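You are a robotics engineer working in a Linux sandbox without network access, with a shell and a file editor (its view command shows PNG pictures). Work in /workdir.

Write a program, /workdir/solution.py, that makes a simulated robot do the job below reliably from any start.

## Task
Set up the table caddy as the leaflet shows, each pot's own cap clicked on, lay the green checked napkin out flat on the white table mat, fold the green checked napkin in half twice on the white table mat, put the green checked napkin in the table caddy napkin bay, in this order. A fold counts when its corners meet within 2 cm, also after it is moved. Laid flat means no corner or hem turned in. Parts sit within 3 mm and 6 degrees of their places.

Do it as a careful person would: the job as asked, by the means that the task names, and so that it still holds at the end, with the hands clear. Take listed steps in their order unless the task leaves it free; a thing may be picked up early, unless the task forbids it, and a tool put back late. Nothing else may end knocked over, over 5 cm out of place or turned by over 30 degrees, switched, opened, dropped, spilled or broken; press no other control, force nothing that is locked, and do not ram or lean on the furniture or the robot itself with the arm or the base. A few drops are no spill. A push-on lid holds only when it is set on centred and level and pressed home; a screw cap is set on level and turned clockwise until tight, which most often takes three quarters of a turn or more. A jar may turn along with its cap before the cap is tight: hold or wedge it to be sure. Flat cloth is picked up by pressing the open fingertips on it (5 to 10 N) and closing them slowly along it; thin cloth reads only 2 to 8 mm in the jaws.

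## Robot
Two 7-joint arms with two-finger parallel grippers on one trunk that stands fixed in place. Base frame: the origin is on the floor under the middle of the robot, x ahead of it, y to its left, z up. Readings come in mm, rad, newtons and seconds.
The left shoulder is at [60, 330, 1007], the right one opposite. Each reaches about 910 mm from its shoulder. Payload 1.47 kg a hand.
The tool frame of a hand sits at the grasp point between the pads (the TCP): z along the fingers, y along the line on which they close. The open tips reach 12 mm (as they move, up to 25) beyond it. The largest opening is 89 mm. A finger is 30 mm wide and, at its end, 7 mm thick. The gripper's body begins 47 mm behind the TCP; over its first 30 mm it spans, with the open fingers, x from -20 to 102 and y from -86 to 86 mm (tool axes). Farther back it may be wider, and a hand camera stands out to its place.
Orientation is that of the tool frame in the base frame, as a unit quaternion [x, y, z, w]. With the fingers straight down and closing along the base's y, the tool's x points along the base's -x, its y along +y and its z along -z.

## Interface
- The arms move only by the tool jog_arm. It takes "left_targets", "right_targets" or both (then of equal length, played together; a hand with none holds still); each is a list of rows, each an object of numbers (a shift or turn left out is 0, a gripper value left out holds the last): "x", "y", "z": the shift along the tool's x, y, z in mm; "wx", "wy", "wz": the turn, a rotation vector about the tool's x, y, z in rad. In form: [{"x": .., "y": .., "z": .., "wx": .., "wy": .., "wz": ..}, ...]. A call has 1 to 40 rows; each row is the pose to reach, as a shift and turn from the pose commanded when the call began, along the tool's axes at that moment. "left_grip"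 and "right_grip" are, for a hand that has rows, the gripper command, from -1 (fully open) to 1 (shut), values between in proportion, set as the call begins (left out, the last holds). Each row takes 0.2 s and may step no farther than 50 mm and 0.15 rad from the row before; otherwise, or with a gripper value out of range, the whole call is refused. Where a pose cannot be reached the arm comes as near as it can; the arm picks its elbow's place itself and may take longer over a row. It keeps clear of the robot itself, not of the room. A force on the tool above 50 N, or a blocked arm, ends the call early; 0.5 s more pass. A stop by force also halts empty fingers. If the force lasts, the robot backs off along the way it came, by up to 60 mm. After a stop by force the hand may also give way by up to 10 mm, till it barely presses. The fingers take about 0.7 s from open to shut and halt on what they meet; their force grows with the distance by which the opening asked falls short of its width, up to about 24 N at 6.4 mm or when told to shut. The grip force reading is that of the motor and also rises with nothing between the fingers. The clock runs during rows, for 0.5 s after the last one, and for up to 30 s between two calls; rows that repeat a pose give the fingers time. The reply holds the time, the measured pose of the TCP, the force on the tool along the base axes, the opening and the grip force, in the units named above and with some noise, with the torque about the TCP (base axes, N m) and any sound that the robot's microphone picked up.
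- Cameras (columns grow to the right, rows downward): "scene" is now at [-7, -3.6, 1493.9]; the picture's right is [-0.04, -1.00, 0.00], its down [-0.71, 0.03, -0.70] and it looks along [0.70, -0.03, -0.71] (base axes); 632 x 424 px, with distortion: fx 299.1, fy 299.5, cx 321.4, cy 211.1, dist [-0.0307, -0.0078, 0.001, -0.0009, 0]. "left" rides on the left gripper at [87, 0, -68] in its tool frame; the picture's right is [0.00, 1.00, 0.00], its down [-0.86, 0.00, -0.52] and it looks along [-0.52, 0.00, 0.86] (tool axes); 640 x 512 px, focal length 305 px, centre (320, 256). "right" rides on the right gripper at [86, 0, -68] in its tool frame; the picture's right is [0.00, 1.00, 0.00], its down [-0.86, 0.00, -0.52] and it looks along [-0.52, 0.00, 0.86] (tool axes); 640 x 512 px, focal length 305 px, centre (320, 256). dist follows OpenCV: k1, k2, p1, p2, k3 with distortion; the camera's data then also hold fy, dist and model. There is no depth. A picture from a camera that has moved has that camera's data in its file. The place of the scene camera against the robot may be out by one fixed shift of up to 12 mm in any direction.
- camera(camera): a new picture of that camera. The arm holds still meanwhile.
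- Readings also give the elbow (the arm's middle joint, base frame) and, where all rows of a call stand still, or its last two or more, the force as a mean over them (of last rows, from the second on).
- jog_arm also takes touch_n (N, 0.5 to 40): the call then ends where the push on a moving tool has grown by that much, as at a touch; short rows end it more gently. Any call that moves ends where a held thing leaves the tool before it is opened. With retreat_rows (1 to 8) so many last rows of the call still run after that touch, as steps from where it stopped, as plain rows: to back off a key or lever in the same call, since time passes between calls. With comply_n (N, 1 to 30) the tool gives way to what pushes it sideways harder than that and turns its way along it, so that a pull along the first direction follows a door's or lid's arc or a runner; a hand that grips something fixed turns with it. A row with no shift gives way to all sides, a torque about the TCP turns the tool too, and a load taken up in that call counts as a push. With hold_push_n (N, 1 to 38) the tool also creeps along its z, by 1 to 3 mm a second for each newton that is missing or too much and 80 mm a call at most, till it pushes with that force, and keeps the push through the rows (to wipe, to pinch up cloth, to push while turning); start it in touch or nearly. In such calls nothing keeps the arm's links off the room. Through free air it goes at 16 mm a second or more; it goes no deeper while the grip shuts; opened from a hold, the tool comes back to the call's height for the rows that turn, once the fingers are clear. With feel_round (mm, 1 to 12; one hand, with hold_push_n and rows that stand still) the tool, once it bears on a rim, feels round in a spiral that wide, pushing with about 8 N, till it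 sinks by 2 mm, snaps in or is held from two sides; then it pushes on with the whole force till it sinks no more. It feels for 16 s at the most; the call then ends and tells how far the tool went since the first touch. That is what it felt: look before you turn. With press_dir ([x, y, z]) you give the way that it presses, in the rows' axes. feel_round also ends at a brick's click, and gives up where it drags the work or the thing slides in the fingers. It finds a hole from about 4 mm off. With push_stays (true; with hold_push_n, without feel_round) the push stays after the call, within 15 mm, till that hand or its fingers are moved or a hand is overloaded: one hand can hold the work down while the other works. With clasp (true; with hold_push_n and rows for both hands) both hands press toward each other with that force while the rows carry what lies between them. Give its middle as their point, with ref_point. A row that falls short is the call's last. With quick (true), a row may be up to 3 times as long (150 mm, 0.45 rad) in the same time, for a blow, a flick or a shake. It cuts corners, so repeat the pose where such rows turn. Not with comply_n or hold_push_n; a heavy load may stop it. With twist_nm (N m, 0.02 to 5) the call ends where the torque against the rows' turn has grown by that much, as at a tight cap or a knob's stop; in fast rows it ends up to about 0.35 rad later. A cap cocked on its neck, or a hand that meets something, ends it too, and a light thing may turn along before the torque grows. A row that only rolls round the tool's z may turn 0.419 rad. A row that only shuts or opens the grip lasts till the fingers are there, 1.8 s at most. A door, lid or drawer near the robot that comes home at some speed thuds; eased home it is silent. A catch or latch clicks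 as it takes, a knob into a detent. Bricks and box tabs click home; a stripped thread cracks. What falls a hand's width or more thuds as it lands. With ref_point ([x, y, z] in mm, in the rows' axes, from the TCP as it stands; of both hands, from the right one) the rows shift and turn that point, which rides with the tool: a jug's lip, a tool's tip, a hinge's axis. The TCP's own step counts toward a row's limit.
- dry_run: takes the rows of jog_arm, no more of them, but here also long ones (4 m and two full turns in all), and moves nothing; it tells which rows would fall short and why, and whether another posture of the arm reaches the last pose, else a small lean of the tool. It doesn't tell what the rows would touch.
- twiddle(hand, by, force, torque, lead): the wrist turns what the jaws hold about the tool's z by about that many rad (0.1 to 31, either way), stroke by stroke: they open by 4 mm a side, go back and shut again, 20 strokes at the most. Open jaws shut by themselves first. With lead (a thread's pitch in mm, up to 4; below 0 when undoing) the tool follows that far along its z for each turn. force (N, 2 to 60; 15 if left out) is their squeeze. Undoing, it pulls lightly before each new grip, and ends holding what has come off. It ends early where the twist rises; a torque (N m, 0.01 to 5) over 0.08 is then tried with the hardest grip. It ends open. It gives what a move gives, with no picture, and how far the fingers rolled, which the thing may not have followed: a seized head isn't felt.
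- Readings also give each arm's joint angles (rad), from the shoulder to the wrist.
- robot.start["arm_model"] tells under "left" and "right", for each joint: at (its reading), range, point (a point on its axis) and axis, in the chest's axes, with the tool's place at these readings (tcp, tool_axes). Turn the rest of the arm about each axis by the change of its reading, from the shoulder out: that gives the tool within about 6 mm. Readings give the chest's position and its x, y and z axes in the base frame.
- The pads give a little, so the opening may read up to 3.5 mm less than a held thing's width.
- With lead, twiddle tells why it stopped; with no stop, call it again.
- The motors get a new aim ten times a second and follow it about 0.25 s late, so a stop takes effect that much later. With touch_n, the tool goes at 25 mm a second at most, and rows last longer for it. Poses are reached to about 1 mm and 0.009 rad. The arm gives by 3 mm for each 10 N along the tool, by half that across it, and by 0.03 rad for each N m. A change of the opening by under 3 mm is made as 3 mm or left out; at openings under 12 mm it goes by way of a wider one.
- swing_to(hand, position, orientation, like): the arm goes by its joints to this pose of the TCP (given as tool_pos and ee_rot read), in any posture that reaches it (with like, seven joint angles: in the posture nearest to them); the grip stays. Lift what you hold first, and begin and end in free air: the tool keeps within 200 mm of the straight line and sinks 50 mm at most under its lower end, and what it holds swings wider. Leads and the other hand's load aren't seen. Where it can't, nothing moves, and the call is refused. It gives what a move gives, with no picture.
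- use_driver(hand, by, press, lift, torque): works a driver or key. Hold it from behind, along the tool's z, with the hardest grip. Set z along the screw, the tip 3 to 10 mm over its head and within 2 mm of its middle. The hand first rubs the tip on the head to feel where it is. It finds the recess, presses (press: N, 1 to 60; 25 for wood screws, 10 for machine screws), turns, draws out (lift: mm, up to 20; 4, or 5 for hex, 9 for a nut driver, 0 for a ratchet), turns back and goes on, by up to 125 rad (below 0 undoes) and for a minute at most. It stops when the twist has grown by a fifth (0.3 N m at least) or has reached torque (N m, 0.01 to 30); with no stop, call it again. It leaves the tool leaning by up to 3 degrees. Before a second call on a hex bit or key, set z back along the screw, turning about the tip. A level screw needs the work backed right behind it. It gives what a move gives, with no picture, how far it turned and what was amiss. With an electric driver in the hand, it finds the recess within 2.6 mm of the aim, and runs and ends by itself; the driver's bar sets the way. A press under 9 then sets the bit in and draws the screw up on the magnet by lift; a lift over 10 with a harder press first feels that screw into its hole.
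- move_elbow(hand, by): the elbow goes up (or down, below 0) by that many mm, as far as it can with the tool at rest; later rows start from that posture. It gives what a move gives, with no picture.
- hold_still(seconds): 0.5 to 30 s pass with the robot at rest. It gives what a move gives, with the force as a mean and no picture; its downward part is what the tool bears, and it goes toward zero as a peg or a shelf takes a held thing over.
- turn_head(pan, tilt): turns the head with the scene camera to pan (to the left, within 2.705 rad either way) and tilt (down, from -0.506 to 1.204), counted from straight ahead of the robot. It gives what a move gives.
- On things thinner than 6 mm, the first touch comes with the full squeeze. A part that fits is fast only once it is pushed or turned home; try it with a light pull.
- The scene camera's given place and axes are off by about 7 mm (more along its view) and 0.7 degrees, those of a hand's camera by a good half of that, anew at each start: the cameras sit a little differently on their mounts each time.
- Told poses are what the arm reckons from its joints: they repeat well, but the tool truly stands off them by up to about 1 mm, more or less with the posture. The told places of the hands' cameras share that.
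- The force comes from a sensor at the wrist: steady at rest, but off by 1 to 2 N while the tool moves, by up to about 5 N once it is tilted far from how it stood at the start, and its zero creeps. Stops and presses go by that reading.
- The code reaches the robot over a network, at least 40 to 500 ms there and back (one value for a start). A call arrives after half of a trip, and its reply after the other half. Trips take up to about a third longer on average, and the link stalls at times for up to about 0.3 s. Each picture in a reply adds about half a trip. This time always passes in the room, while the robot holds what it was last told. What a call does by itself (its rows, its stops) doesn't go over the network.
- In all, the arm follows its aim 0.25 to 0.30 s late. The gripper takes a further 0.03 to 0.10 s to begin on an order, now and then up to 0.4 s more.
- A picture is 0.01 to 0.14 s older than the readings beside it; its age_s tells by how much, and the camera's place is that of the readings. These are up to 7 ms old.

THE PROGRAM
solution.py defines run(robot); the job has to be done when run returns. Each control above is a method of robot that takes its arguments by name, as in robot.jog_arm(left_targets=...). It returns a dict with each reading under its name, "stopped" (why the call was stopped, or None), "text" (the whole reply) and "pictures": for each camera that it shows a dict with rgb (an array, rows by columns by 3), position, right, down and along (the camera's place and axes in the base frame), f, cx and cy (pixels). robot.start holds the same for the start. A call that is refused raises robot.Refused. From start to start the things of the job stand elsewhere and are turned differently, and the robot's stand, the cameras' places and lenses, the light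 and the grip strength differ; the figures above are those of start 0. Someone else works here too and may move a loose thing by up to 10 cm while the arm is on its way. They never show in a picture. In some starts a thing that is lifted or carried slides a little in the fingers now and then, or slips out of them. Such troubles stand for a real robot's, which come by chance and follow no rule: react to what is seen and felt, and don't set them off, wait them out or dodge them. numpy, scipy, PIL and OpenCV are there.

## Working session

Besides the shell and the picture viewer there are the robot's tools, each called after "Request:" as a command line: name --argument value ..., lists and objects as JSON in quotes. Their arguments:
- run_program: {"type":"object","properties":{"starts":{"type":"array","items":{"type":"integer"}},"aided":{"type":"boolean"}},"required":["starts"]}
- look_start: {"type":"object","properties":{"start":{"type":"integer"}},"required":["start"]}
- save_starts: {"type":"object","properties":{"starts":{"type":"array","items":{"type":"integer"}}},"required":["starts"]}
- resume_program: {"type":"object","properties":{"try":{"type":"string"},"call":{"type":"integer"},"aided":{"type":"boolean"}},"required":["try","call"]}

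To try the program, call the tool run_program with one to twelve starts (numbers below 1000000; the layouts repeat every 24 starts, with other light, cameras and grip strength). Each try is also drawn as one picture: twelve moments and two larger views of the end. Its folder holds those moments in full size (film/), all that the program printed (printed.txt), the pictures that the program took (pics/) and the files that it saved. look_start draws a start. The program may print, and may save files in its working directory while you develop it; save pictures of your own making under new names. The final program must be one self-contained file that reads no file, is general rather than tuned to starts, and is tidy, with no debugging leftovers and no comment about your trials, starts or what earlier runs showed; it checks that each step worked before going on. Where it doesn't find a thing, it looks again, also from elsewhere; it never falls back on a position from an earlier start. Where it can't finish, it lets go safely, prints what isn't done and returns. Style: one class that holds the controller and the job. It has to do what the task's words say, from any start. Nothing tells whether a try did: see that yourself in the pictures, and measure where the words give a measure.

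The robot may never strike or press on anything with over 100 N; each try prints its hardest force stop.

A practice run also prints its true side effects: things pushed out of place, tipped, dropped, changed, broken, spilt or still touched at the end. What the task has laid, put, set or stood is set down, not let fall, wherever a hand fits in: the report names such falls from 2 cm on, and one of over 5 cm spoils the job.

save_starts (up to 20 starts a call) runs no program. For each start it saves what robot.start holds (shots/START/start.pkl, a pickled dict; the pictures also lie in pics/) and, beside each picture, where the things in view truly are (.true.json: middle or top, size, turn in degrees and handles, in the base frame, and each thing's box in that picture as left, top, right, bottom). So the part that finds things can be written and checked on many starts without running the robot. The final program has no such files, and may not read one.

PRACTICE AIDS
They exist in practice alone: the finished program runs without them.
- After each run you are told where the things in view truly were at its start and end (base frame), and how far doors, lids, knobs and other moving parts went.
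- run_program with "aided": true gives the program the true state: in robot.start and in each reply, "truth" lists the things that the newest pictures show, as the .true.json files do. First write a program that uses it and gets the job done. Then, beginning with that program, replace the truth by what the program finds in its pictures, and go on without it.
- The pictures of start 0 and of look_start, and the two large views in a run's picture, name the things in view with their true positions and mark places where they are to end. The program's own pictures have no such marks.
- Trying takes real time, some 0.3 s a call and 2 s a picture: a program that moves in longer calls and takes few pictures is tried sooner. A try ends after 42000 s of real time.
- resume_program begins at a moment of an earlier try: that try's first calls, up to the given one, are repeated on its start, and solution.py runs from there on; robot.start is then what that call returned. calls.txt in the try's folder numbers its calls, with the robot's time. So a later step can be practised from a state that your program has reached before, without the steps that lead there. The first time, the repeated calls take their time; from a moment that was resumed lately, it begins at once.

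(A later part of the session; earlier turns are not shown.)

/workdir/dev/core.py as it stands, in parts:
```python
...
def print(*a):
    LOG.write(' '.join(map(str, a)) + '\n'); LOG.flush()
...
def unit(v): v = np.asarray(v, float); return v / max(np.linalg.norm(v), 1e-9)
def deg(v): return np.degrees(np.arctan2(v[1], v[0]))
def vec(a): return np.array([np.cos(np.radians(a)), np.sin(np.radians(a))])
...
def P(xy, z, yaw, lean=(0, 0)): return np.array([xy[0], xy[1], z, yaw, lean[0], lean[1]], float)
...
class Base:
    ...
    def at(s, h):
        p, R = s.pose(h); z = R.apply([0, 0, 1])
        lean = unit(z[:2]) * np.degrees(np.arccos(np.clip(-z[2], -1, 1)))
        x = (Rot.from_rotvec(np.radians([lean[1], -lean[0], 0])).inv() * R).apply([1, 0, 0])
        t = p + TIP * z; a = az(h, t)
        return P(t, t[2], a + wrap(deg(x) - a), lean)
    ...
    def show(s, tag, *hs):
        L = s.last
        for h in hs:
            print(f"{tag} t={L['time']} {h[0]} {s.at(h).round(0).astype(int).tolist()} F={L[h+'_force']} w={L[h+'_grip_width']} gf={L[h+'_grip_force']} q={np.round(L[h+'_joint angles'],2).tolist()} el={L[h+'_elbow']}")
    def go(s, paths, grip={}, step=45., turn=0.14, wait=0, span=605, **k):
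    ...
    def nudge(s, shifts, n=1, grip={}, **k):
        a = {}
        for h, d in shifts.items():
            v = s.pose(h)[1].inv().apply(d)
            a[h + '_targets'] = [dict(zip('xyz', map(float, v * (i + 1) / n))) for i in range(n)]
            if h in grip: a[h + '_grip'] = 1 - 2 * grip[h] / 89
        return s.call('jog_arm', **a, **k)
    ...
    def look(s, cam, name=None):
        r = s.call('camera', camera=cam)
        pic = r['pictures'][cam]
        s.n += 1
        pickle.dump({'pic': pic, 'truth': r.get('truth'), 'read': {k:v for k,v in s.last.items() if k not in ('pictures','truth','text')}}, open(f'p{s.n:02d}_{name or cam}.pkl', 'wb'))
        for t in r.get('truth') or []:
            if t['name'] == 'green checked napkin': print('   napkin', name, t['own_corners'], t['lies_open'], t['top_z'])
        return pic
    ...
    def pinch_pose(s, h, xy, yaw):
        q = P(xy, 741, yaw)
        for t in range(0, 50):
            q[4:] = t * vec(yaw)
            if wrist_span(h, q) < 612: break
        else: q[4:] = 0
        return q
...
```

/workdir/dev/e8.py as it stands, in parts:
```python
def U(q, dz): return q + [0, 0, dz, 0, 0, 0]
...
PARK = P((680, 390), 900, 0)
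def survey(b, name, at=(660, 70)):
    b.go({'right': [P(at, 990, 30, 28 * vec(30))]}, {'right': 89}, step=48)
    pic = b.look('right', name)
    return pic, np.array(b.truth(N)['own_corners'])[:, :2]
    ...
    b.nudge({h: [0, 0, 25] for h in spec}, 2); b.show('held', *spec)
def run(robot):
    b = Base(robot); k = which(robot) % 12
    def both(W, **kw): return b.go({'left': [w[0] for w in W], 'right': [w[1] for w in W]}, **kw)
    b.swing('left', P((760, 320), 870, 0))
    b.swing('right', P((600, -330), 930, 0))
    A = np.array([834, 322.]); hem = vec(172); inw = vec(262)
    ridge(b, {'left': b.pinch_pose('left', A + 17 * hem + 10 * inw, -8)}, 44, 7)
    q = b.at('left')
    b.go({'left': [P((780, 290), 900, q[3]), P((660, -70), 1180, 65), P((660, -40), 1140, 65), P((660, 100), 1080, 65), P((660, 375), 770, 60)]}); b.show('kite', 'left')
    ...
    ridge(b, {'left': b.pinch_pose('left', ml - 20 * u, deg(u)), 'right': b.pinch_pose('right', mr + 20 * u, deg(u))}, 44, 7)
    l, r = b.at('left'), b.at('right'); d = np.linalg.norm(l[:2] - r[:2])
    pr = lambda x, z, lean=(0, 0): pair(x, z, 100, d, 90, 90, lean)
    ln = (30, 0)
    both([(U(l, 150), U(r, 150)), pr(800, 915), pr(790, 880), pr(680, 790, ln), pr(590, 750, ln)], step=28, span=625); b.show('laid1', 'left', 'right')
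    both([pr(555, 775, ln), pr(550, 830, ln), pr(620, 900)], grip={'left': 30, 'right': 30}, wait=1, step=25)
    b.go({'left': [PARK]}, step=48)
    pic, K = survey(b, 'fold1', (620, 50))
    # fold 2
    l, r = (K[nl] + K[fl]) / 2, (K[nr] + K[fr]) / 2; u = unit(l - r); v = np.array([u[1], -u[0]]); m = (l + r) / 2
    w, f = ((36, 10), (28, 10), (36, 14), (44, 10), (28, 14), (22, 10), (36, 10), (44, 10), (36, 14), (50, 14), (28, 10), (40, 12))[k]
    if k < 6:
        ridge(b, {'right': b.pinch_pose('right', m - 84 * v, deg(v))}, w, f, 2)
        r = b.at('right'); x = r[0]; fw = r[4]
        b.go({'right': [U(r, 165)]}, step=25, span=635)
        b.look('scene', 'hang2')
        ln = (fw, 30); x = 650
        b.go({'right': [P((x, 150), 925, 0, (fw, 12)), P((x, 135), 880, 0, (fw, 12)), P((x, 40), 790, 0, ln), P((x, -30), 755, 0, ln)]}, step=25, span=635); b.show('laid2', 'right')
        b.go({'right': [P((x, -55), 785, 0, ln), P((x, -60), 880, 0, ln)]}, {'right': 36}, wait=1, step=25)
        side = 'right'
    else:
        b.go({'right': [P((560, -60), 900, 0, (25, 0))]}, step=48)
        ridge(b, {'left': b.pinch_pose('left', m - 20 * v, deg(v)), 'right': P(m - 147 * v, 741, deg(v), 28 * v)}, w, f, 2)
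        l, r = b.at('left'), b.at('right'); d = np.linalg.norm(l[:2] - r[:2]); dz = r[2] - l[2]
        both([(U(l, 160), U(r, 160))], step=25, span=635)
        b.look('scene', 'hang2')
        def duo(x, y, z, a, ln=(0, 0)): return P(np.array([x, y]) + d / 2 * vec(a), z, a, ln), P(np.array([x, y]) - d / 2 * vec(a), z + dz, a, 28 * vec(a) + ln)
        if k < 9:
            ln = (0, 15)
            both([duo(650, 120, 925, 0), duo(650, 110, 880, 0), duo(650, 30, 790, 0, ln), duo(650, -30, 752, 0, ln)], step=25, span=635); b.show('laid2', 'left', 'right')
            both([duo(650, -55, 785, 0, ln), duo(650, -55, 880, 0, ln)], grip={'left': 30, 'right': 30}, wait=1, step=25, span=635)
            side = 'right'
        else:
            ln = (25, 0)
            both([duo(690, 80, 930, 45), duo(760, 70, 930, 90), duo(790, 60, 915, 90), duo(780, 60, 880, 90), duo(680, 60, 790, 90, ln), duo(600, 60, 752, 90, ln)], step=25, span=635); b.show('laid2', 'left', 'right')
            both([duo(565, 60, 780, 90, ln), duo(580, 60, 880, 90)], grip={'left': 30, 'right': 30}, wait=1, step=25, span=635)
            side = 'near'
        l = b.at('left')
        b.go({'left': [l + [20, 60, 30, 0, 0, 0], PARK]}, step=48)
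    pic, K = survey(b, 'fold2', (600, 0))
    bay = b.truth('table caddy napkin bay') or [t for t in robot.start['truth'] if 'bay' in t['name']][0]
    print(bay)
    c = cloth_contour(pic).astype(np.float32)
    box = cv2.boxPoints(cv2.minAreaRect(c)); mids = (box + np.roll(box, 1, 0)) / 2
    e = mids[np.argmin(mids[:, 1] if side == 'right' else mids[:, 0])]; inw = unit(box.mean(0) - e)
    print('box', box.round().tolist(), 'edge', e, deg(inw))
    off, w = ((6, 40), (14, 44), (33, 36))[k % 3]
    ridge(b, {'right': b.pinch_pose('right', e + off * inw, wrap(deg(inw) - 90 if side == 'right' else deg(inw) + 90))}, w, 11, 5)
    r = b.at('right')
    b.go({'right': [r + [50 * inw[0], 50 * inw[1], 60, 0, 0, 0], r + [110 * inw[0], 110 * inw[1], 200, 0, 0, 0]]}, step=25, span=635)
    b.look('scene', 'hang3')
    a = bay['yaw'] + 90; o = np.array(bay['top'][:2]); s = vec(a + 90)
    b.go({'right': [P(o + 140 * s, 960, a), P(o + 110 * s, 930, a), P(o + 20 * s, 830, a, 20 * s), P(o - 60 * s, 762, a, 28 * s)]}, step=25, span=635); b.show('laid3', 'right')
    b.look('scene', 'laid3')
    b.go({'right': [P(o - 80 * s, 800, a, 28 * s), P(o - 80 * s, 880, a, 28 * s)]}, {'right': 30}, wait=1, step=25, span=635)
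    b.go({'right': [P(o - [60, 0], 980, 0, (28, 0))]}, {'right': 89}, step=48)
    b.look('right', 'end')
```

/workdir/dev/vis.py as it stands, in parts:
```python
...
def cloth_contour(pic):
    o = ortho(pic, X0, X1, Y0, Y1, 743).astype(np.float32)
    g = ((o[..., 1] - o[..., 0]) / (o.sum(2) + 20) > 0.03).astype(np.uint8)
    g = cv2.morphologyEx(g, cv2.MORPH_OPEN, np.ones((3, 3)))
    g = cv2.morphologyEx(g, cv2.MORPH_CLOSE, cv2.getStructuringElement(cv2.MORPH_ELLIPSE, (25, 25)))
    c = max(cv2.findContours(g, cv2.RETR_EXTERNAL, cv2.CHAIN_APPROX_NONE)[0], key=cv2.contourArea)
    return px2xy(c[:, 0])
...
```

View /workdir/view/a.png

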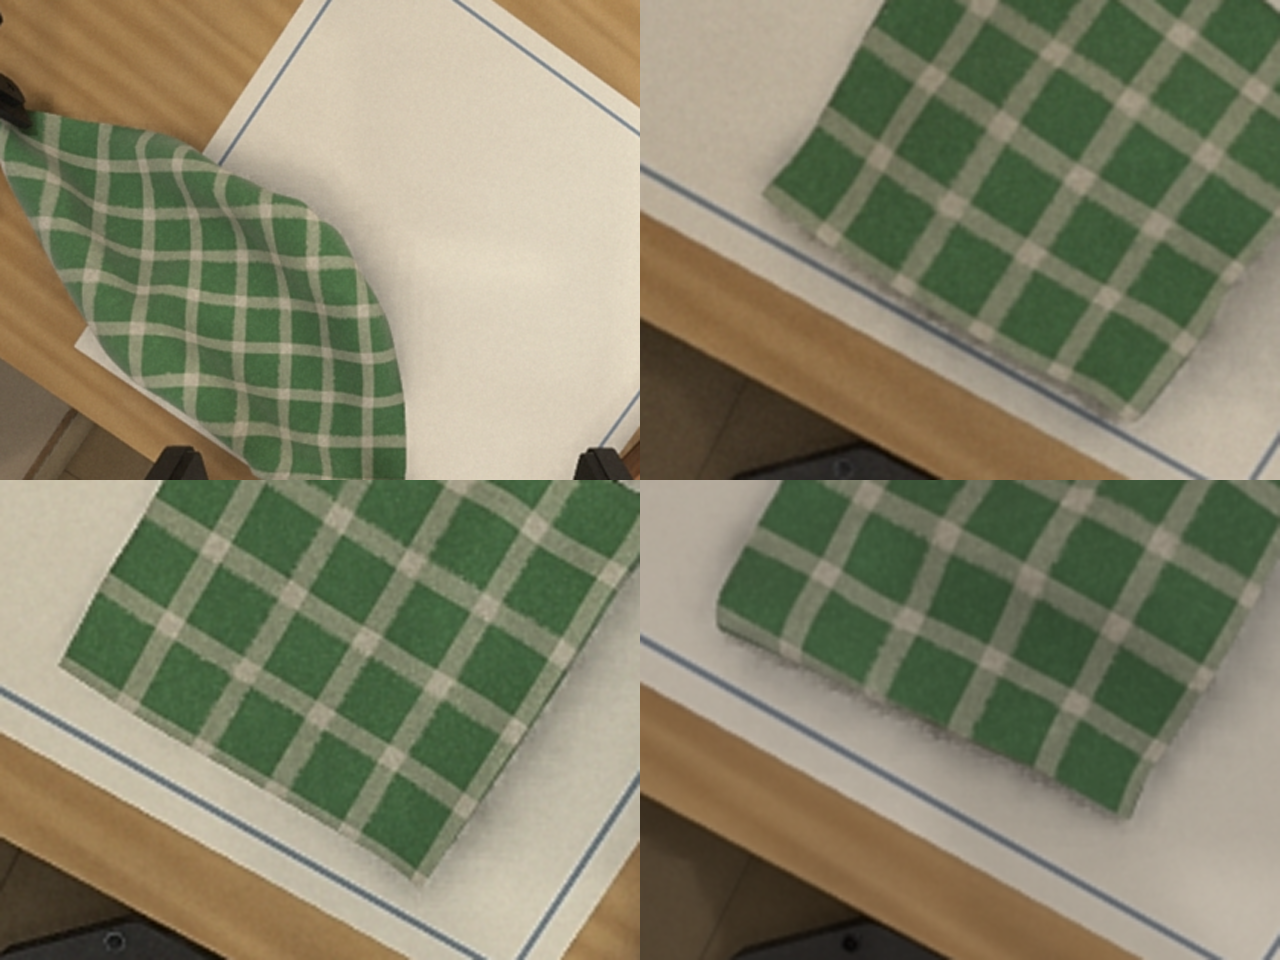

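```bash
cd /workdir; cat dev/which.py; python3 - <<'E'
s=open('dev/e8.py').read()
head=s[:s.index('    # fold 2')]
head=head.replace("def run(robot):",'''def press_shut(b, hs, w, f, serial):
    for g in ([[h] for h in hs] if serial else [hs]):
        z = {h: [0, 0, 0] for h in g}
        b.nudge(z, 3, hold_push_n=f)
        b.nudge(z, 1, {h: 0 for h in g}, hold_push_n=f); b.show('shut', *g)
def land(b, spec, w, layers):
    dip = {h: 15 * np.sin(np.radians(np.hypot(*q[4:]))) for h, q in spec.items()}
    b.go({h: [U(q, 70), U(q, dip[h] + 6 + 4 * layers)] for h, q in spec.items()}, {h: w for h in spec}, step=48, span=640)
    for h in spec: b.nudge({h: [0, 0, -40]}, touch_n=4)
def undo(b, hs, w):
    b.nudge({h: [0, 0, -22] for h in hs}, 2)
    z = {h: [0, 0, 0] for h in hs}
    b.nudge(z, 2, {h: 14 for h in hs}, hold_push_n=6)
    b.nudge(z, 3, {h: w for h in hs}, hold_push_n=6)
    b.nudge({h: [0, 0, 90] for h in hs}, 2)
def edge_of(pic, toward):
    c = cloth_contour(pic).astype(np.float32)
    box = cv2.boxPoints(cv2.minAreaRect(c)); mids = (box + np.roll(box, 1, 0)) / 2
    e = mids[np.argmax(mids @ toward)]
    return e, unit(box.mean(0) - e)
RELEASE = [(30, 30, (-45, 2), (-50, 50)), (42, 30, (-35, 30), (-45, 60)), (42, 24, (-45, 4), (-50, 50))]
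def spread(K): return np.linalg.norm(K[:, None] - K[None], axis=2).max()
def run(robot):''')
tail='''    # fold 2
    for tr in range(3):
        o = np.argsort(K[:, 1]); r, l = K[o[:2]].mean(0), K[o[2:]].mean(0)
        u = unit(l - r); v = np.array([u[1], -u[0]]); m = (l + r) / 2
        w, f = ((64, 10), (64, 17), (88, 10), (50, 18))[(k + 2 * tr + tr // 2) % 4]; serial = k >= 6
        print('TRY2', w, f, 'serial' if serial else 'together')
        b.go({'right': [P((560, -60), 900, 0, (25, 0))]}, step=48)
        land(b, {'left': b.pinch_pose('left', m - 22 * v, deg(v)), 'right': P(m - 132 * v, 741, deg(v), 28 * v)}, w, 2)
        press_shut(b, ['left', 'right'], w, f, serial)
        b.nudge({h: [0, 0, 25] for h in ('left', 'right')}, 2, {'left': 0, 'right': 0}); b.show('held', 'left', 'right')
        if b.last['left_grip_width'] > 2.9 and b.last['right_grip_width'] > 1.5 or tr == 2: break
        undo(b, ['left', 'right'], w)
        l = b.at('left'); b.go({'left': [l + [20, 60, 30, 0, 0, 0], PARK]}, step=48)
        pic, K = survey(b, 'undone2', (620, 50))
    l, r = b.at('left'), b.at('right'); d = np.linalg.norm(l[:2] - r[:2]); dz = 4
    def duo(x, y, z, a, ln=(0, 0)): return P(np.array([x, y]) + d / 2 * vec(a), z, a, ln), P(np.array([x, y]) - d / 2 * vec(a), z + dz, a, 28 * vec(a) + ln)
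    both([duo(*((l + r)[:2] / 2), 915, 0), duo(700, 90, 920, 45), duo(770, 90, 920, 90), duo(805, 90, 905, 90)], step=28, span=635); b.show('hang2', 'left', 'right')
    b.look('scene', 'hang2')
    lean, ow, s1, s2 = RELEASE[k % 3]; ln = (lean, 0); print('RELEASE', k % 3)
    both([duo(800, 90, 870, 90), duo(715, 90, 790, 90, ln), duo(635, 90, 752, 90, ln)], step=25, span=635); b.show('laid2', 'left', 'right')
    b.look('scene', 'laid2')
    both([duo(635 + s1[0], 90, 752 + s1[1], 90, ln), duo(635 + s2[0], 90, 752 + s2[1], 90, ln), duo(610, 90, 880, 90)], grip={'left': ow, 'right': ow}, wait=1, step=20, span=635)
    l = b.at('left')
    b.go({'left': [l + [20, 60, 30, 0, 0, 0], PARK]}, step=48)
    pic, K = survey(b, 'fold2', (620, 50))
    V = [('sym', 36, 8, 20), ('stay', 26, 10, 10), ('sym', 56, 6, 12), ('edge', 25, 0, 6), ('stay', 38, 10, 10), ('sym', 76, 6, 12)]
    for cyc in range(5):
        if spread(K) > 60: break
        mode, inner, outer, f = V[(k // 2 + cyc) % 6]; w = inner + outer
        e, inw = edge_of(pic, [-1, 0]); yaw = deg(inw) + 90
        print('TAKE', mode, inner, outer, f, 'edge', e.round(), round(deg(inw)), 'len', round((K.mean(0) - e) @ inw), 'spread', round(spread(K)))
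        if mode == 'edge':
            land(b, {'right': P(e + inner * inw, 741, 0)}, 0, 5)
            b.nudge({'right': [0, 0, 0]}, 2, hold_push_n=f)
            n = int((e[0] - 484) / 15) + 1
            b.nudge({'right': [484 - e[0], 0, 0]}, n, hold_push_n=f); b.show('slid', 'right')
            b.nudge({'right': [0, 0, 90]}, 2)
            pic, K = survey(b, 'slid', (560, 50))
            e = K.mean(0) - 80 * np.array([-inw[1], inw[0]]); ln = (55, 0)
            b.go({'right': [P((480, e[1]), 860, 90, ln), P((455, e[1]), 775, 90, ln), P((497, e[1]), 747, 90, ln)]}, {'right': 40}, step=35, span=640); b.show('at', 'right')
            b.nudge({'right': [0, 0, 0]}, 1, {'right': 0}); b.show('shut', 'right')
        else:
            land(b, {'right': b.pinch_pose('right', e + (inner - outer) / 2 * inw, yaw)}, w, 5)
            if mode == 'sym': press_shut(b, ['right'], w, f, False)
            else:
                b.nudge({'right': [0, 0, 0]}, 3, hold_push_n=f); ws = np.linspace(w, 13, int((w - 13) / 9) + 2)
                for w0, w1 in zip(ws, ws[1:]): b.nudge({'right': [*((w0 - w1) / 2 * inw), 0]}, 1, {'right': w1}, hold_push_n=f)
                b.nudge({'right': [0, 0, 0]}, 1, {'right': 0}, hold_push_n=f); b.show('shut', 'right')
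        b.nudge({'right': [0, 0, 25]}, 2, {'right': 0}); b.show('held', 'right')
        if b.last['right_grip_width'] < 2.6 and mode != 'edge':
            undo(b, ['right'], w); pic, K = survey(b, 'undone', (620, 50)); continue
        r = b.at('right')
        b.go({'right': [P(r[:2] + 50 * inw, 835, r[3], r[4:] / 2), P(r[:2] + 120 * inw, 935, r[3])]}, step=25, span=635)
        b.show('hang3', 'right'); b.look('scene', 'hang3')
        lean, ow, s1, s2 = RELEASE[(k + cyc + 1) % 3]; ln = (lean, 0); print('RELEASE', (k + cyc + 1) % 3)
        b.go({'right': [P((800, 70), 910, 90), P((795, 70), 875, 90), P((715, 70), 795, 90, ln), P((635, 70), 752, 90, ln)]}, step=25, span=635)
        b.go({'right': [P((635 + s1[0], 70), 752 + s1[1], 90, ln), P((635 + s2[0], 70), 752 + s2[1], 90, ln), P((610, 70), 880, 90)]}, {'right': ow}, wait=1, step=20, span=635)
        pic, K = survey(b, 'again', (620, 50))
_run = run
def run(robot):
    try: _run(robot)
    except Exception:
        import traceback; print(traceback.format_exc())
'''
open('dev/e10.py','w').write(head+tail)
E
cat dev/core.py dev/vis.py dev/which.py dev/e10.py > solution.py; D=runs/012_start7; ls $D/*.pkl | tr '\n' ' '
for k in 0 1 6 7; do out=$(python3 tools/mock.py $k $D/p0{1,2,3,4,5}*.pkl $D/p05*.pkl $D/p05*.pkl $D/p07*.pkl); echo $out; grep -E "Error|Refused|TAKE|TRY2" ${out##* }/log.txt | cut -c1-100; done
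```

```text
HEADS = {0: [-0.038, 0.794], 1: [-0.119, 0.7], 2: [0.047, 0.632], 3: [0.134, 0.689], 4: [-0.042, 0.796], 5: [-0.075, 0.789], 6: [0.012, 0.801], 7: [-0.023, 0.796], 8: [-0.01, 0.707], 9: [-0.152, 0.684], 10: [0.052, 0.646], 11: [0.002, 0.791], 12: [0.077, 0.686], 13: [0.012, 0.785], 14: [-0.033, 0.791], 15: [0.098, 0.771], 16: [-0.148, 0.74], 17: [-0.065, 0.805], 18: [-0.063, 0.796], 19: [0.002, 0.803], 20: [-0.068, 0.798], 21: [-0.002, 0.791], 22: [0.009, 0.789], 23: [-0.106, 0.819]}
def which(robot):
    h = robot.start['head pan, tilt']
    return min(HEADS, key=lambda i: abs(HEADS[i][0] - h[0]) + abs(HEADS[i][1] - h[1]))
runs/012_start7/p01_kite.pkl runs/012_start7/p02_mid.pkl runs/012_start7/p03_laid.pkl runs/012_start7/p04_flat.pkl runs/012_start7/p05_fold1.pkl runs/012_start7/p06_hang2.pkl runs/012_start7/p07_fold2.pkl runs/012_start7/p08_hang3.pkl runs/012_start7/p09_laid3.pkl runs/012_start7/p10_end.pkl ok 147 calls 221.1 s /tmp/tmp7tdvcznz
TRY2 64 10 together
TRY2 88 10 together
TRY2 64 17 together
TAKE sym 36 8 20 edge [581.  40.] -2 len 162 spread 18
TAKE stay 26 10 10 edge [581.  40.] -2 len 162 spread 18
TAKE sym 56 6 12 edge [581.  40.] -2 len 162 spread 18
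TAKE edge 25 0 6 edge [581.  40.] -2 len 162 spread 18
TAKE stay 38 10 10 edge [581.  40.] -2 len 162 spread 18
ok 147 calls 221.9 s /tmp/tmp6_b7aa2h
TRY2 64 17 together
TRY2 50 18 together
TRY2 88 10 together
TAKE sym 36 8 20 edge [581.  40.] -2 len 162 spread 18
TAKE stay 26 10 10 edge [581.  40.] -2 len 162 spread 18
TAKE sym 56 6 12 edge [581.  40.] -2 len 162 spread 18
TAKE edge 25 0 6 edge [581.  40.] -2 len 162 spread 18
TAKE stay 38 10 10 edge [581.  40.] -2 len 162 spread 18
ok 153 calls 226.5 s /tmp/tmpiedn15yj
TRY2 88 10 serial
TRY2 64 10 serial
TRY2 50 18 serial
TAKE edge 25 0 6 edge [581.  40.] -2 len 162 spread 18
TAKE stay 38 10 10 edge [581.  40.] -2 len 162 spread 18
TAKE sym 76 6 12 edge [581.  40.] -2 len 162 spread 18
TAKE sym 36 8 20 edge [581.  40.] -2 len 162 spread 18
TAKE stay 26 10 10 edge [581.  40.] -2 len 162 spread 18
ok 153 calls 227.3 s /tmp/tmp9tyt7b5r
TRY2 50 18 serial
TRY2 64 17 serial
TRY2 64 10 serial
TAKE edge 25 0 6 edge [581.  40.] -2 len 162 spread 18
TAKE stay 38 10 10 edge [581.  40.] -2 len 162 spread 18
TAKE sym 76 6 12 edge [581.  40.] -2 len 162 spread 18
TAKE sym 36 8 20 edge [581.  40.] -2 len 162 spread 18
TAKE stay 26 10 10 edge [581.  40.] -2 len 162 spread 18
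```

Request:
run_program --starts '[0,1,2,3,4,5,6,7,8,9,10,11]' --aided true

```text
start 0: the program ran to its end; ended at 207 s after 83 calls; force stops 0; side effects: none; picture: runs/018_start0/film.png
truly, at the start (base frame, mm): wooden table caddy middle [688.0, -230.0, 756.0], turned -96.0 degrees; salt cellar middle [579.0, -414.0, 778.0], turned 173.0 degrees; pepper pot middle [648.0, -422.0, 778.0], turned 173.0 degrees; toothpick pot middle [718.0, -430.0, 778.0], turned 173.0 degrees; white pot cap middle [640.0, -492.0, 755.0], turned 173.0 degrees; red pot cap middle [709.0, -500.0, 755.0], turned 173.0 degrees; green pot cap middle [570.0, -484.0, 755.0], turned 173.0 degrees; green checked napkin middle [688.0, 350.0, 759.0], its own corners [[692.0, 364.0, 741.0], [604.0, 409.0, 741.0], [657.0, 300.0, 741.0], [834.0, 322.0, 741.0]], 25% lying open; white table mat top [735.0, 79.0, 740.0], turned -90.0 degrees; table caddy napkin bay top [721.0, -233.0, 746.0], turned -96.0 degrees
truly, at the end (base frame, mm): wooden table caddy middle [688.0, -230.0, 756.0], turned -96.0 degrees; salt cellar middle [579.0, -414.0, 778.0], turned 173.0 degrees; pepper pot middle [648.0, -422.0, 778.0], turned 173.0 degrees; toothpick pot middle [718.0, -430.0, 778.0], turned 173.0 degrees; white pot cap middle [640.0, -492.0, 755.0], turned 173.0 degrees; red pot cap middle [709.0, -500.0, 755.0], turned 173.0 degrees; green pot cap middle [570.0, -484.0, 755.0], turned 173.0 degrees; green checked napkin middle [693.0, 78.0, 748.0], its own corners [[769.0, 77.0, 741.0], [764.0, 180.0, 741.0], [756.0, 161.0, 741.0], [724.0, 47.0, 741.0]], 29% lying open; white table mat top [735.0, 79.0, 740.0], turned -90.0 degrees; table caddy napkin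 bay top [721.0, -233.0, 746.0], turned -96.0 degrees

start 1: the program ran to its end; ended at 256 s after 108 calls; force stops 0; side effects: none; picture: runs/018_start1/film.png
truly, at the start (base frame, mm): wooden table caddy middle [696.0, -240.0, 756.0], turned -78.0 degrees; salt cellar middle [605.0, -418.0, 778.0], turned 180.0 degrees; pepper pot middle [675.0, -418.0, 778.0], turned 180.0 degrees; toothpick pot middle [745.0, -418.0, 778.0], turned 180.0 degrees; white pot cap middle [675.0, -488.0, 755.0], turned 180.0 degrees; red pot cap middle [745.0, -488.0, 755.0], turned 180.0 degrees; green pot cap middle [605.0, -488.0, 755.0], turned 180.0 degrees; green checked napkin middle [688.0, 350.0, 759.0], its own corners [[692.0, 364.0, 741.0], [604.0, 409.0, 741.0], [657.0, 300.0, 741.0], [834.0, 322.0, 741.0]], 25% lying open; white table mat top [735.0, 79.0, 740.0], turned -90.0 degrees; table caddy napkin bay top [728.0, -233.0, 746.0], turned -78.0 degrees
truly, at the end (base frame, mm): wooden table caddy middle [696.0, -240.0, 756.0], turned -78.0 degrees; salt cellar middle [605.0, -418.0, 778.0], turned 180.0 degrees; pepper pot middle [675.0, -418.0, 778.0], turned 180.0 degrees; toothpick pot middle [745.0, -418.0, 778.0], turned 180.0 degrees; white pot cap middle [675.0, -488.0, 755.0], turned 180.0 degrees; red pot cap middle [745.0, -488.0, 755.0], turned 180.0 degrees; green pot cap middle [605.0, -488.0, 755.0], turned 180.0 degrees; green checked napkin middle [702.0, 66.0, 751.0], its own corners [[788.0, 138.0, 741.0], [790.0, 96.0, 752.0], [723.0, 133.0, 743.0], [780.0, 146.0, 741.0]], 24% lying open; white table mat top [735.0, 79.0, 740.0], turned -90.0 degrees; table caddy napkin bay top [728.0, -233.0, 746.0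], turned -78.0 degrees

start 2: the program ran to its end; ended at 225 s after 97 calls; force stops 0; side effects: none; picture: runs/018_start2/film.png
truly, at the start (base frame, mm): wooden table caddy middle [729.0, -226.0, 756.0], turned -98.0 degrees; salt cellar middle [620.0, -430.0, 778.0], turned -173.0 degrees; pepper pot middle [689.0, -422.0, 778.0], turned -173.0 degrees; toothpick pot middle [759.0, -414.0, 778.0], turned -173.0 degrees; white pot cap middle [697.0, -491.0, 755.0], turned -173.0 degrees; red pot cap middle [767.0, -483.0, 755.0], turned -173.0 degrees; green pot cap middle [628.0, -499.0, 755.0], turned -173.0 degrees; green checked napkin middle [688.0, 350.0, 759.0], its own corners [[692.0, 364.0, 741.0], [604.0, 409.0, 741.0], [657.0, 300.0, 741.0], [834.0, 322.0, 741.0]], 25% lying open; white table mat top [735.0, 79.0, 740.0], turned -90.0 degrees; table caddy napkin bay top [762.0, -231.0, 746.0], turned -98.0 degrees
truly, at the end (base frame, mm): wooden table caddy middle [729.0, -226.0, 756.0], turned -98.0 degrees; salt cellar middle [620.0, -430.0, 778.0], turned -173.0 degrees; pepper pot middle [689.0, -422.0, 778.0], turned -173.0 degrees; toothpick pot middle [759.0, -414.0, 778.0], turned -173.0 degrees; white pot cap middle [697.0, -491.0, 755.0], turned -173.0 degrees; red pot cap middle [767.0, -483.0, 755.0], turned -173.0 degrees; green pot cap middle [628.0, -499.0, 755.0], turned -173.0 degrees; green checked napkin middle [702.0, 141.0, 755.0], its own corners [[766.0, 28.0, 741.0], [726.0, 224.0, 761.0], [716.0, 231.0, 755.0], [775.0, 231.0, 764.0]], 23% lying open; white table mat top [735.0, 79.0, 740.0], turned -90.0 degrees; table caddy napkin bay top [762.0, -231.0, 746.0], turned -98.0 degrees

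start 3: the program ran to its end; ended at 232 s after 108 calls; force stops 0; side effects: none; picture: runs/018_start3/film.png
truly, at the start (base frame, mm): wooden table caddy middle [700.0, -219.0, 756.0], turned -100.0 degrees; salt cellar middle [574.0, -427.0, 778.0], turned -173.0 degrees; pepper pot middle [644.0, -418.0, 778.0], turned -173.0 degrees; toothpick pot middle [713.0, -410.0, 778.0], turned -173.0 degrees; white pot cap middle [652.0, -488.0, 755.0], turned -173.0 degrees; red pot cap middle [722.0, -479.0, 755.0], turned -173.0 degrees; green pot cap middle [583.0, -496.0, 755.0], turned -173.0 degrees; green checked napkin middle [688.0, 350.0, 759.0], its own corners [[692.0, 364.0, 741.0], [604.0, 409.0, 741.0], [657.0, 300.0, 741.0], [834.0, 322.0, 741.0]], 25% lying open; white table mat top [735.0, 79.0, 740.0], turned -90.0 degrees; table caddy napkin bay top [733.0, -225.0, 746.0], turned -100.0 degrees
truly, at the end (base frame, mm): wooden table caddy middle [700.0, -219.0, 756.0], turned -100.0 degrees; salt cellar middle [574.0, -427.0, 778.0], turned -173.0 degrees; pepper pot middle [644.0, -418.0, 778.0], turned -173.0 degrees; toothpick pot middle [713.0, -410.0, 778.0], turned -173.0 degrees; white pot cap middle [652.0, -488.0, 755.0], turned -173.0 degrees; red pot cap middle [722.0, -479.0, 755.0], turned -173.0 degrees; green pot cap middle [583.0, -496.0, 755.0], turned -173.0 degrees; green checked napkin middle [653.0, 62.0, 752.0], its own corners [[757.0, 70.0, 741.0], [705.0, 126.0, 742.0], [739.0, 130.0, 741.0], [739.0, 108.0, 743.0]], 24% lying open; white table mat top [735.0, 79.0, 740.0], turned -90.0 degrees; table caddy napkin bay top [733.0, -225.0, 746.0], turned -100.0 degrees

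start 4: the program ran to its end; ended at 227 s after 96 calls; force stops 0; side effects: none; picture: runs/018_start4/film.png
truly, at the start (base frame, mm): wooden table caddy middle [713.0, -215.0, 756.0], turned -83.0 degrees; salt cellar middle [606.0, -400.0, 778.0], turned 166.0 degrees; pepper pot middle [673.0, -417.0, 778.0], turned 166.0 degrees; toothpick pot middle [741.0, -434.0, 778.0], turned 166.0 degrees; white pot cap middle [656.0, -485.0, 755.0], turned 166.0 degrees; red pot cap middle [724.0, -502.0, 755.0], turned 166.0 degrees; green pot cap middle [589.0, -468.0, 755.0], turned 166.0 degrees; green checked napkin middle [688.0, 350.0, 759.0], its own corners [[692.0, 364.0, 741.0], [604.0, 409.0, 741.0], [657.0, 300.0, 741.0], [834.0, 322.0, 741.0]], 25% lying open; white table mat top [735.0, 79.0, 740.0], turned -90.0 degrees; table caddy napkin bay top [746.0, -210.0, 746.0], turned -83.0 degrees
truly, at the end (base frame, mm): wooden table caddy middle [713.0, -215.0, 756.0], turned -83.0 degrees; salt cellar middle [606.0, -400.0, 778.0], turned 166.0 degrees; pepper pot middle [673.0, -417.0, 778.0], turned 166.0 degrees; toothpick pot middle [741.0, -434.0, 778.0], turned 166.0 degrees; white pot cap middle [656.0, -485.0, 755.0], turned 166.0 degrees; red pot cap middle [724.0, -502.0, 755.0], turned 166.0 degrees; green pot cap middle [589.0, -468.0, 755.0], turned 166.0 degrees; green checked napkin middle [711.0, 66.0, 760.0], its own corners [[713.0, 113.0, 741.0], [768.0, 142.0, 741.0], [773.0, 120.0, 741.0], [627.0, 51.0, 741.0]], 16% lying open; white table mat top [735.0, 79.0, 740.0], turned -90.0 degrees; table caddy napkin bay top [746.0, -210.0, 746.0], turned -83.0 degrees

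start 5: the program ran to its end; ended at 186 s after 80 calls; force stops 0; side effects: none; picture: runs/018_start5/film.png
truly, at the start (base frame, mm): wooden table caddy middle [733.0, -250.0, 756.0], turned -91.0 degrees; salt cellar middle [605.0, -418.0, 778.0], turned 180.0 degrees; pepper pot middle [675.0, -418.0, 778.0], turned 180.0 degrees; toothpick pot middle [745.0, -418.0, 778.0], turned 180.0 degrees; white pot cap middle [675.0, -488.0, 755.0], turned 180.0 degrees; red pot cap middle [745.0, -488.0, 755.0], turned 180.0 degrees; green pot cap middle [605.0, -488.0, 755.0], turned 180.0 degrees; green checked napkin middle [688.0, 350.0, 759.0], its own corners [[692.0, 364.0, 741.0], [604.0, 409.0, 741.0], [657.0, 300.0, 741.0], [834.0, 322.0, 741.0]], 25% lying open; white table mat top [735.0, 79.0, 740.0], turned -90.0 degrees; table caddy napkin bay top [766.0, -250.0, 746.0], turned -91.0 degrees; little grey board middle [675.0, -453.0, 744.0], turned -90.0 degrees
truly, at the end (base frame, mm): wooden table caddy middle [733.0, -250.0, 756.0], turned -91.0 degrees; salt cellar middle [605.0, -418.0, 778.0], turned 180.0 degrees; pepper pot middle [675.0, -418.0, 778.0], turned 180.0 degrees; toothpick pot middle [745.0, -418.0, 778.0], turned 180.0 degrees; white pot cap middle [675.0, -488.0, 755.0], turned 180.0 degrees; red pot cap middle [745.0, -488.0, 755.0], turned 180.0 degrees; green pot cap middle [605.0, -488.0, 755.0], turned 180.0 degrees; green checked napkin middle [673.0, 67.0, 747.0], its own corners [[760.0, 132.0, 741.0], [745.0, 138.0, 741.0], [730.0, 136.0, 741.0], [785.0, 103.0, 741.0]], 27% lying open; white table mat top [735.0, 79.0, 740.0], turned -90.0 degrees; table caddy napkin bay top [766.0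, -250.0, 746.0], turned -91.0 degrees

start 6: the program ran to its end; ended at 199 s after 87 calls; force stops 0; side effects: none; picture: runs/018_start6/film.png
truly, at the start (base frame, mm): wooden table caddy middle [692.0, -217.0, 756.0], turned -82.0 degrees; salt cellar middle [600.0, -424.0, 778.0], turned -178.0 degrees; pepper pot middle [670.0, -422.0, 778.0], turned -178.0 degrees; toothpick pot middle [740.0, -420.0, 778.0], turned -178.0 degrees; white pot cap middle [672.0, -492.0, 755.0], turned -178.0 degrees; red pot cap middle [742.0, -490.0, 755.0], turned -178.0 degrees; green pot cap middle [602.0, -494.0, 755.0], turned -178.0 degrees; green checked napkin middle [688.0, 350.0, 759.0], its own corners [[692.0, 364.0, 741.0], [604.0, 409.0, 741.0], [657.0, 300.0, 741.0], [834.0, 322.0, 741.0]], 25% lying open; white table mat top [735.0, 79.0, 740.0], turned -90.0 degrees; table caddy napkin bay top [725.0, -213.0, 746.0], turned -82.0 degrees
truly, at the end (base frame, mm): wooden table caddy middle [692.0, -218.0, 756.0], turned -82.0 degrees; salt cellar middle [600.0, -424.0, 778.0], turned -178.0 degrees; pepper pot middle [670.0, -422.0, 778.0], turned -178.0 degrees; toothpick pot middle [740.0, -420.0, 778.0], turned -178.0 degrees; white pot cap middle [672.0, -492.0, 755.0], turned -178.0 degrees; red pot cap middle [742.0, -490.0, 755.0], turned -178.0 degrees; green pot cap middle [602.0, -494.0, 755.0], turned -178.0 degrees; green checked napkin middle [699.0, 83.0, 752.0], its own corners [[767.0, 88.0, 751.0], [765.0, 151.0, 751.0], [740.0, 173.0, 741.0], [689.0, 95.0, 741.0]], 24% lying open; white table mat top [735.0, 79.0, 740.0], turned -90.0 degrees; table caddy napkin bay top [725.0, -213.0, 746.0], turned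 -82.0 degrees

start 7: the program ran to its end; ended at 329 s after 154 calls; force stops 0; side effects: none; picture: runs/018_start7/film.png
truly, at the start (base frame, mm): wooden table caddy middle [702.0, -218.0, 756.0], turned -71.0 degrees; salt cellar middle [603.0, -422.0, 778.0], turned -176.0 degrees; pepper pot middle [673.0, -418.0, 778.0], turned -176.0 degrees; toothpick pot middle [743.0, -413.0, 778.0], turned -176.0 degrees; white pot cap middle [678.0, -487.0, 755.0], turned -176.0 degrees; red pot cap middle [748.0, -483.0, 755.0], turned -176.0 degrees; green pot cap middle [608.0, -492.0, 755.0], turned -176.0 degrees; green checked napkin middle [688.0, 350.0, 759.0], its own corners [[692.0, 364.0, 741.0], [604.0, 409.0, 741.0], [657.0, 300.0, 741.0], [834.0, 322.0, 741.0]], 25% lying open; white table mat top [735.0, 79.0, 740.0], turned -90.0 degrees; table caddy napkin bay top [733.0, -208.0, 746.0], turned -71.0 degrees
truly, at the end (base frame, mm): wooden table caddy middle [705.0, -225.0, 756.0], turned -73.0 degrees; salt cellar middle [603.0, -422.0, 778.0], turned -176.0 degrees; pepper pot middle [673.0, -418.0, 778.0], turned -176.0 degrees; toothpick pot middle [743.0, -413.0, 778.0], turned -176.0 degrees; white pot cap middle [678.0, -487.0, 755.0], turned -176.0 degrees; red pot cap middle [748.0, -483.0, 755.0], turned -176.0 degrees; green pot cap middle [608.0, -492.0, 755.0], turned -176.0 degrees; green checked napkin middle [688.0, 78.0, 750.0], its own corners [[786.0, 123.0, 742.0], [719.0, 149.0, 744.0], [784.0, 161.0, 741.0], [759.0, 136.0, 741.0]], 23% lying open; white table mat top [735.0, 79.0, 740.0], turned -90.0 degrees; table caddy napkin bay top [737.0, -216.0, 746.0], turned -73.0 degrees

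start 8: the program ran to its end; ended at 183 s after 71 calls; force stops 0; side effects: none; picture: runs/018_start8/film.png
truly, at the start (base frame, mm): wooden table caddy middle [725.0, -229.0, 756.0], turned -82.0 degrees; salt cellar middle [621.0, -428.0, 778.0], turned -172.0 degrees; pepper pot middle [691.0, -419.0, 778.0], turned -172.0 degrees; toothpick pot middle [760.0, -409.0, 778.0], turned -172.0 degrees; white pot cap middle [700.0, -488.0, 755.0], turned -172.0 degrees; red pot cap middle [770.0, -478.0, 755.0], turned -172.0 degrees; green pot cap middle [631.0, -498.0, 755.0], turned -172.0 degrees; green checked napkin middle [688.0, 350.0, 759.0], its own corners [[692.0, 364.0, 741.0], [604.0, 409.0, 741.0], [657.0, 300.0, 741.0], [834.0, 322.0, 741.0]], 25% lying open; white table mat top [735.0, 79.0, 740.0], turned -90.0 degrees; table caddy napkin bay top [758.0, -224.0, 746.0], turned -82.0 degrees
truly, at the end (base frame, mm): wooden table caddy middle [725.0, -229.0, 756.0], turned -82.0 degrees; salt cellar middle [621.0, -428.0, 778.0], turned -172.0 degrees; pepper pot middle [691.0, -419.0, 778.0], turned -172.0 degrees; toothpick pot middle [760.0, -409.0, 778.0], turned -172.0 degrees; white pot cap middle [700.0, -488.0, 755.0], turned -172.0 degrees; red pot cap middle [770.0, -478.0, 755.0], turned -172.0 degrees; green pot cap middle [631.0, -498.0, 755.0], turned -172.0 degrees; green checked napkin middle [700.0, 78.0, 746.0], its own corners [[800.0, 101.0, 741.0], [780.0, 156.0, 741.0], [757.0, 169.0, 741.0], [771.0, 108.0, 741.0]], 27% lying open; white table mat top [735.0, 79.0, 740.0], turned -90.0 degrees; table caddy napkin bay top [758.0, -224.0, 746.0], turned -82.0 degrees

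start 9: the program ran to its end; ended at 342 s after 133 calls; force stops 0; side effects: none; picture: runs/018_start9/film.png
truly, at the start (base frame, mm): wooden table caddy middle [723.0, -243.0, 756.0], turned -93.0 degrees; salt cellar middle [581.0, -423.0, 778.0], turned 180.0 degrees; pepper pot middle [651.0, -423.0, 778.0], turned 180.0 degrees; toothpick pot middle [721.0, -423.0, 778.0], turned 180.0 degrees; white pot cap middle [650.0, -493.0, 755.0], turned 180.0 degrees; red pot cap middle [720.0, -493.0, 755.0], turned 180.0 degrees; green pot cap middle [580.0, -493.0, 755.0], turned 180.0 degrees; green checked napkin middle [688.0, 350.0, 759.0], its own corners [[692.0, 364.0, 741.0], [604.0, 409.0, 741.0], [657.0, 300.0, 741.0], [834.0, 322.0, 741.0]], 25% lying open; white table mat top [735.0, 79.0, 740.0], turned -90.0 degrees; table caddy napkin bay top [756.0, -245.0, 746.0], turned -93.0 degrees
truly, at the end (base frame, mm): wooden table caddy middle [723.0, -243.0, 756.0], turned -93.0 degrees; salt cellar middle [581.0, -423.0, 778.0], turned 180.0 degrees; pepper pot middle [651.0, -423.0, 778.0], turned 180.0 degrees; toothpick pot middle [721.0, -423.0, 778.0], turned 180.0 degrees; white pot cap middle [650.0, -493.0, 755.0], turned 180.0 degrees; red pot cap middle [720.0, -493.0, 755.0], turned 180.0 degrees; green pot cap middle [580.0, -493.0, 755.0], turned 180.0 degrees; green checked napkin middle [681.0, 67.0, 749.0], its own corners [[739.0, 157.0, 741.0], [662.0, 155.0, 741.0], [701.0, 134.0, 741.0], [774.0, 154.0, 741.0]], 27% lying open; white table mat top [735.0, 79.0, 740.0], turned -90.0 degrees; table caddy napkin bay top [756.0, -245.0, 746.0], turned -93.0 degrees

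start 10: the program ran to its end; ended at 218 s after 93 calls; force stops 0; side effects: none; picture: runs/018_start10/film.png
truly, at the start (base frame, mm): wooden table caddy middle [707.0, -222.0, 756.0], turned -91.0 degrees; salt cellar middle [612.0, -418.0, 778.0], turned 177.0 degrees; pepper pot middle [682.0, -421.0, 778.0], turned 177.0 degrees; toothpick pot middle [752.0, -425.0, 778.0], turned 177.0 degrees; white pot cap middle [679.0, -491.0, 755.0], turned 177.0 degrees; red pot cap middle [749.0, -495.0, 755.0], turned 177.0 degrees; green pot cap middle [609.0, -488.0, 755.0], turned 177.0 degrees; green checked napkin middle [688.0, 350.0, 759.0], its own corners [[692.0, 364.0, 741.0], [604.0, 409.0, 741.0], [657.0, 300.0, 741.0], [834.0, 322.0, 741.0]], 25% lying open; white table mat top [735.0, 79.0, 740.0], turned -90.0 degrees; table caddy napkin bay top [740.0, -222.0, 746.0], turned -91.0 degrees
truly, at the end (base frame, mm): wooden table caddy middle [707.0, -222.0, 756.0], turned -91.0 degrees; salt cellar middle [612.0, -418.0, 778.0], turned 177.0 degrees; pepper pot middle [682.0, -421.0, 778.0], turned 177.0 degrees; toothpick pot middle [752.0, -425.0, 778.0], turned 177.0 degrees; white pot cap middle [679.0, -491.0, 755.0], turned 177.0 degrees; red pot cap middle [749.0, -495.0, 755.0], turned 177.0 degrees; green pot cap middle [609.0, -488.0, 755.0], turned 177.0 degrees; green checked napkin middle [684.0, 72.0, 750.0], its own corners [[771.0, 137.0, 741.0], [737.0, 148.0, 743.0], [703.0, 116.0, 741.0], [749.0, 139.0, 741.0]], 23% lying open; white table mat top [735.0, 79.0, 740.0], turned -90.0 degrees; table caddy napkin bay top [740.0, -222.0, 746.0], turned -91.0 degrees

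start 11: the program ran to its end; ended at 227 s after 103 calls; force stops 1, the hardest at 50 N; side effects: none; picture: runs/018_start11/film.png
truly, at the start (base frame, mm): wooden table caddy middle [711.0, -233.0, 756.0], turned -84.0 degrees; salt cellar middle [590.0, -408.0, 778.0], turned 171.0 degrees; pepper pot middle [659.0, -419.0, 778.0], turned 171.0 degrees; toothpick pot middle [728.0, -429.0, 778.0], turned 171.0 degrees; white pot cap middle [649.0, -488.0, 755.0], turned 171.0 degrees; red pot cap middle [718.0, -498.0, 755.0], turned 171.0 degrees; green pot cap middle [579.0, -478.0, 755.0], turned 171.0 degrees; green checked napkin middle [688.0, 350.0, 759.0], its own corners [[692.0, 364.0, 741.0], [604.0, 409.0, 741.0], [657.0, 300.0, 741.0], [834.0, 322.0, 741.0]], 25% lying open; white table mat top [735.0, 79.0, 740.0], turned -90.0 degrees; table caddy napkin bay top [744.0, -229.0, 746.0], turned -84.0 degrees
truly, at the end (base frame, mm): wooden table caddy middle [711.0, -233.0, 756.0], turned -84.0 degrees; salt cellar middle [590.0, -408.0, 778.0], turned 171.0 degrees; pepper pot middle [659.0, -419.0, 778.0], turned 171.0 degrees; toothpick pot middle [728.0, -429.0, 778.0], turned 171.0 degrees; white pot cap middle [649.0, -488.0, 755.0], turned 171.0 degrees; red pot cap middle [718.0, -498.0, 755.0], turned 171.0 degrees; green pot cap middle [579.0, -478.0, 755.0], turned 171.0 degrees; green checked napkin middle [683.0, 122.0, 751.0], its own corners [[764.0, 60.0, 741.0], [747.0, 245.0, 741.0], [741.0, 183.0, 741.0], [762.0, 159.0, 741.0]], 28% lying open; white table mat top [735.0, 79.0, 740.0], turned -90.0 degrees; table caddy napkin bay top [744.0, -229.0, 746.0], turned -84.0 degrees
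```

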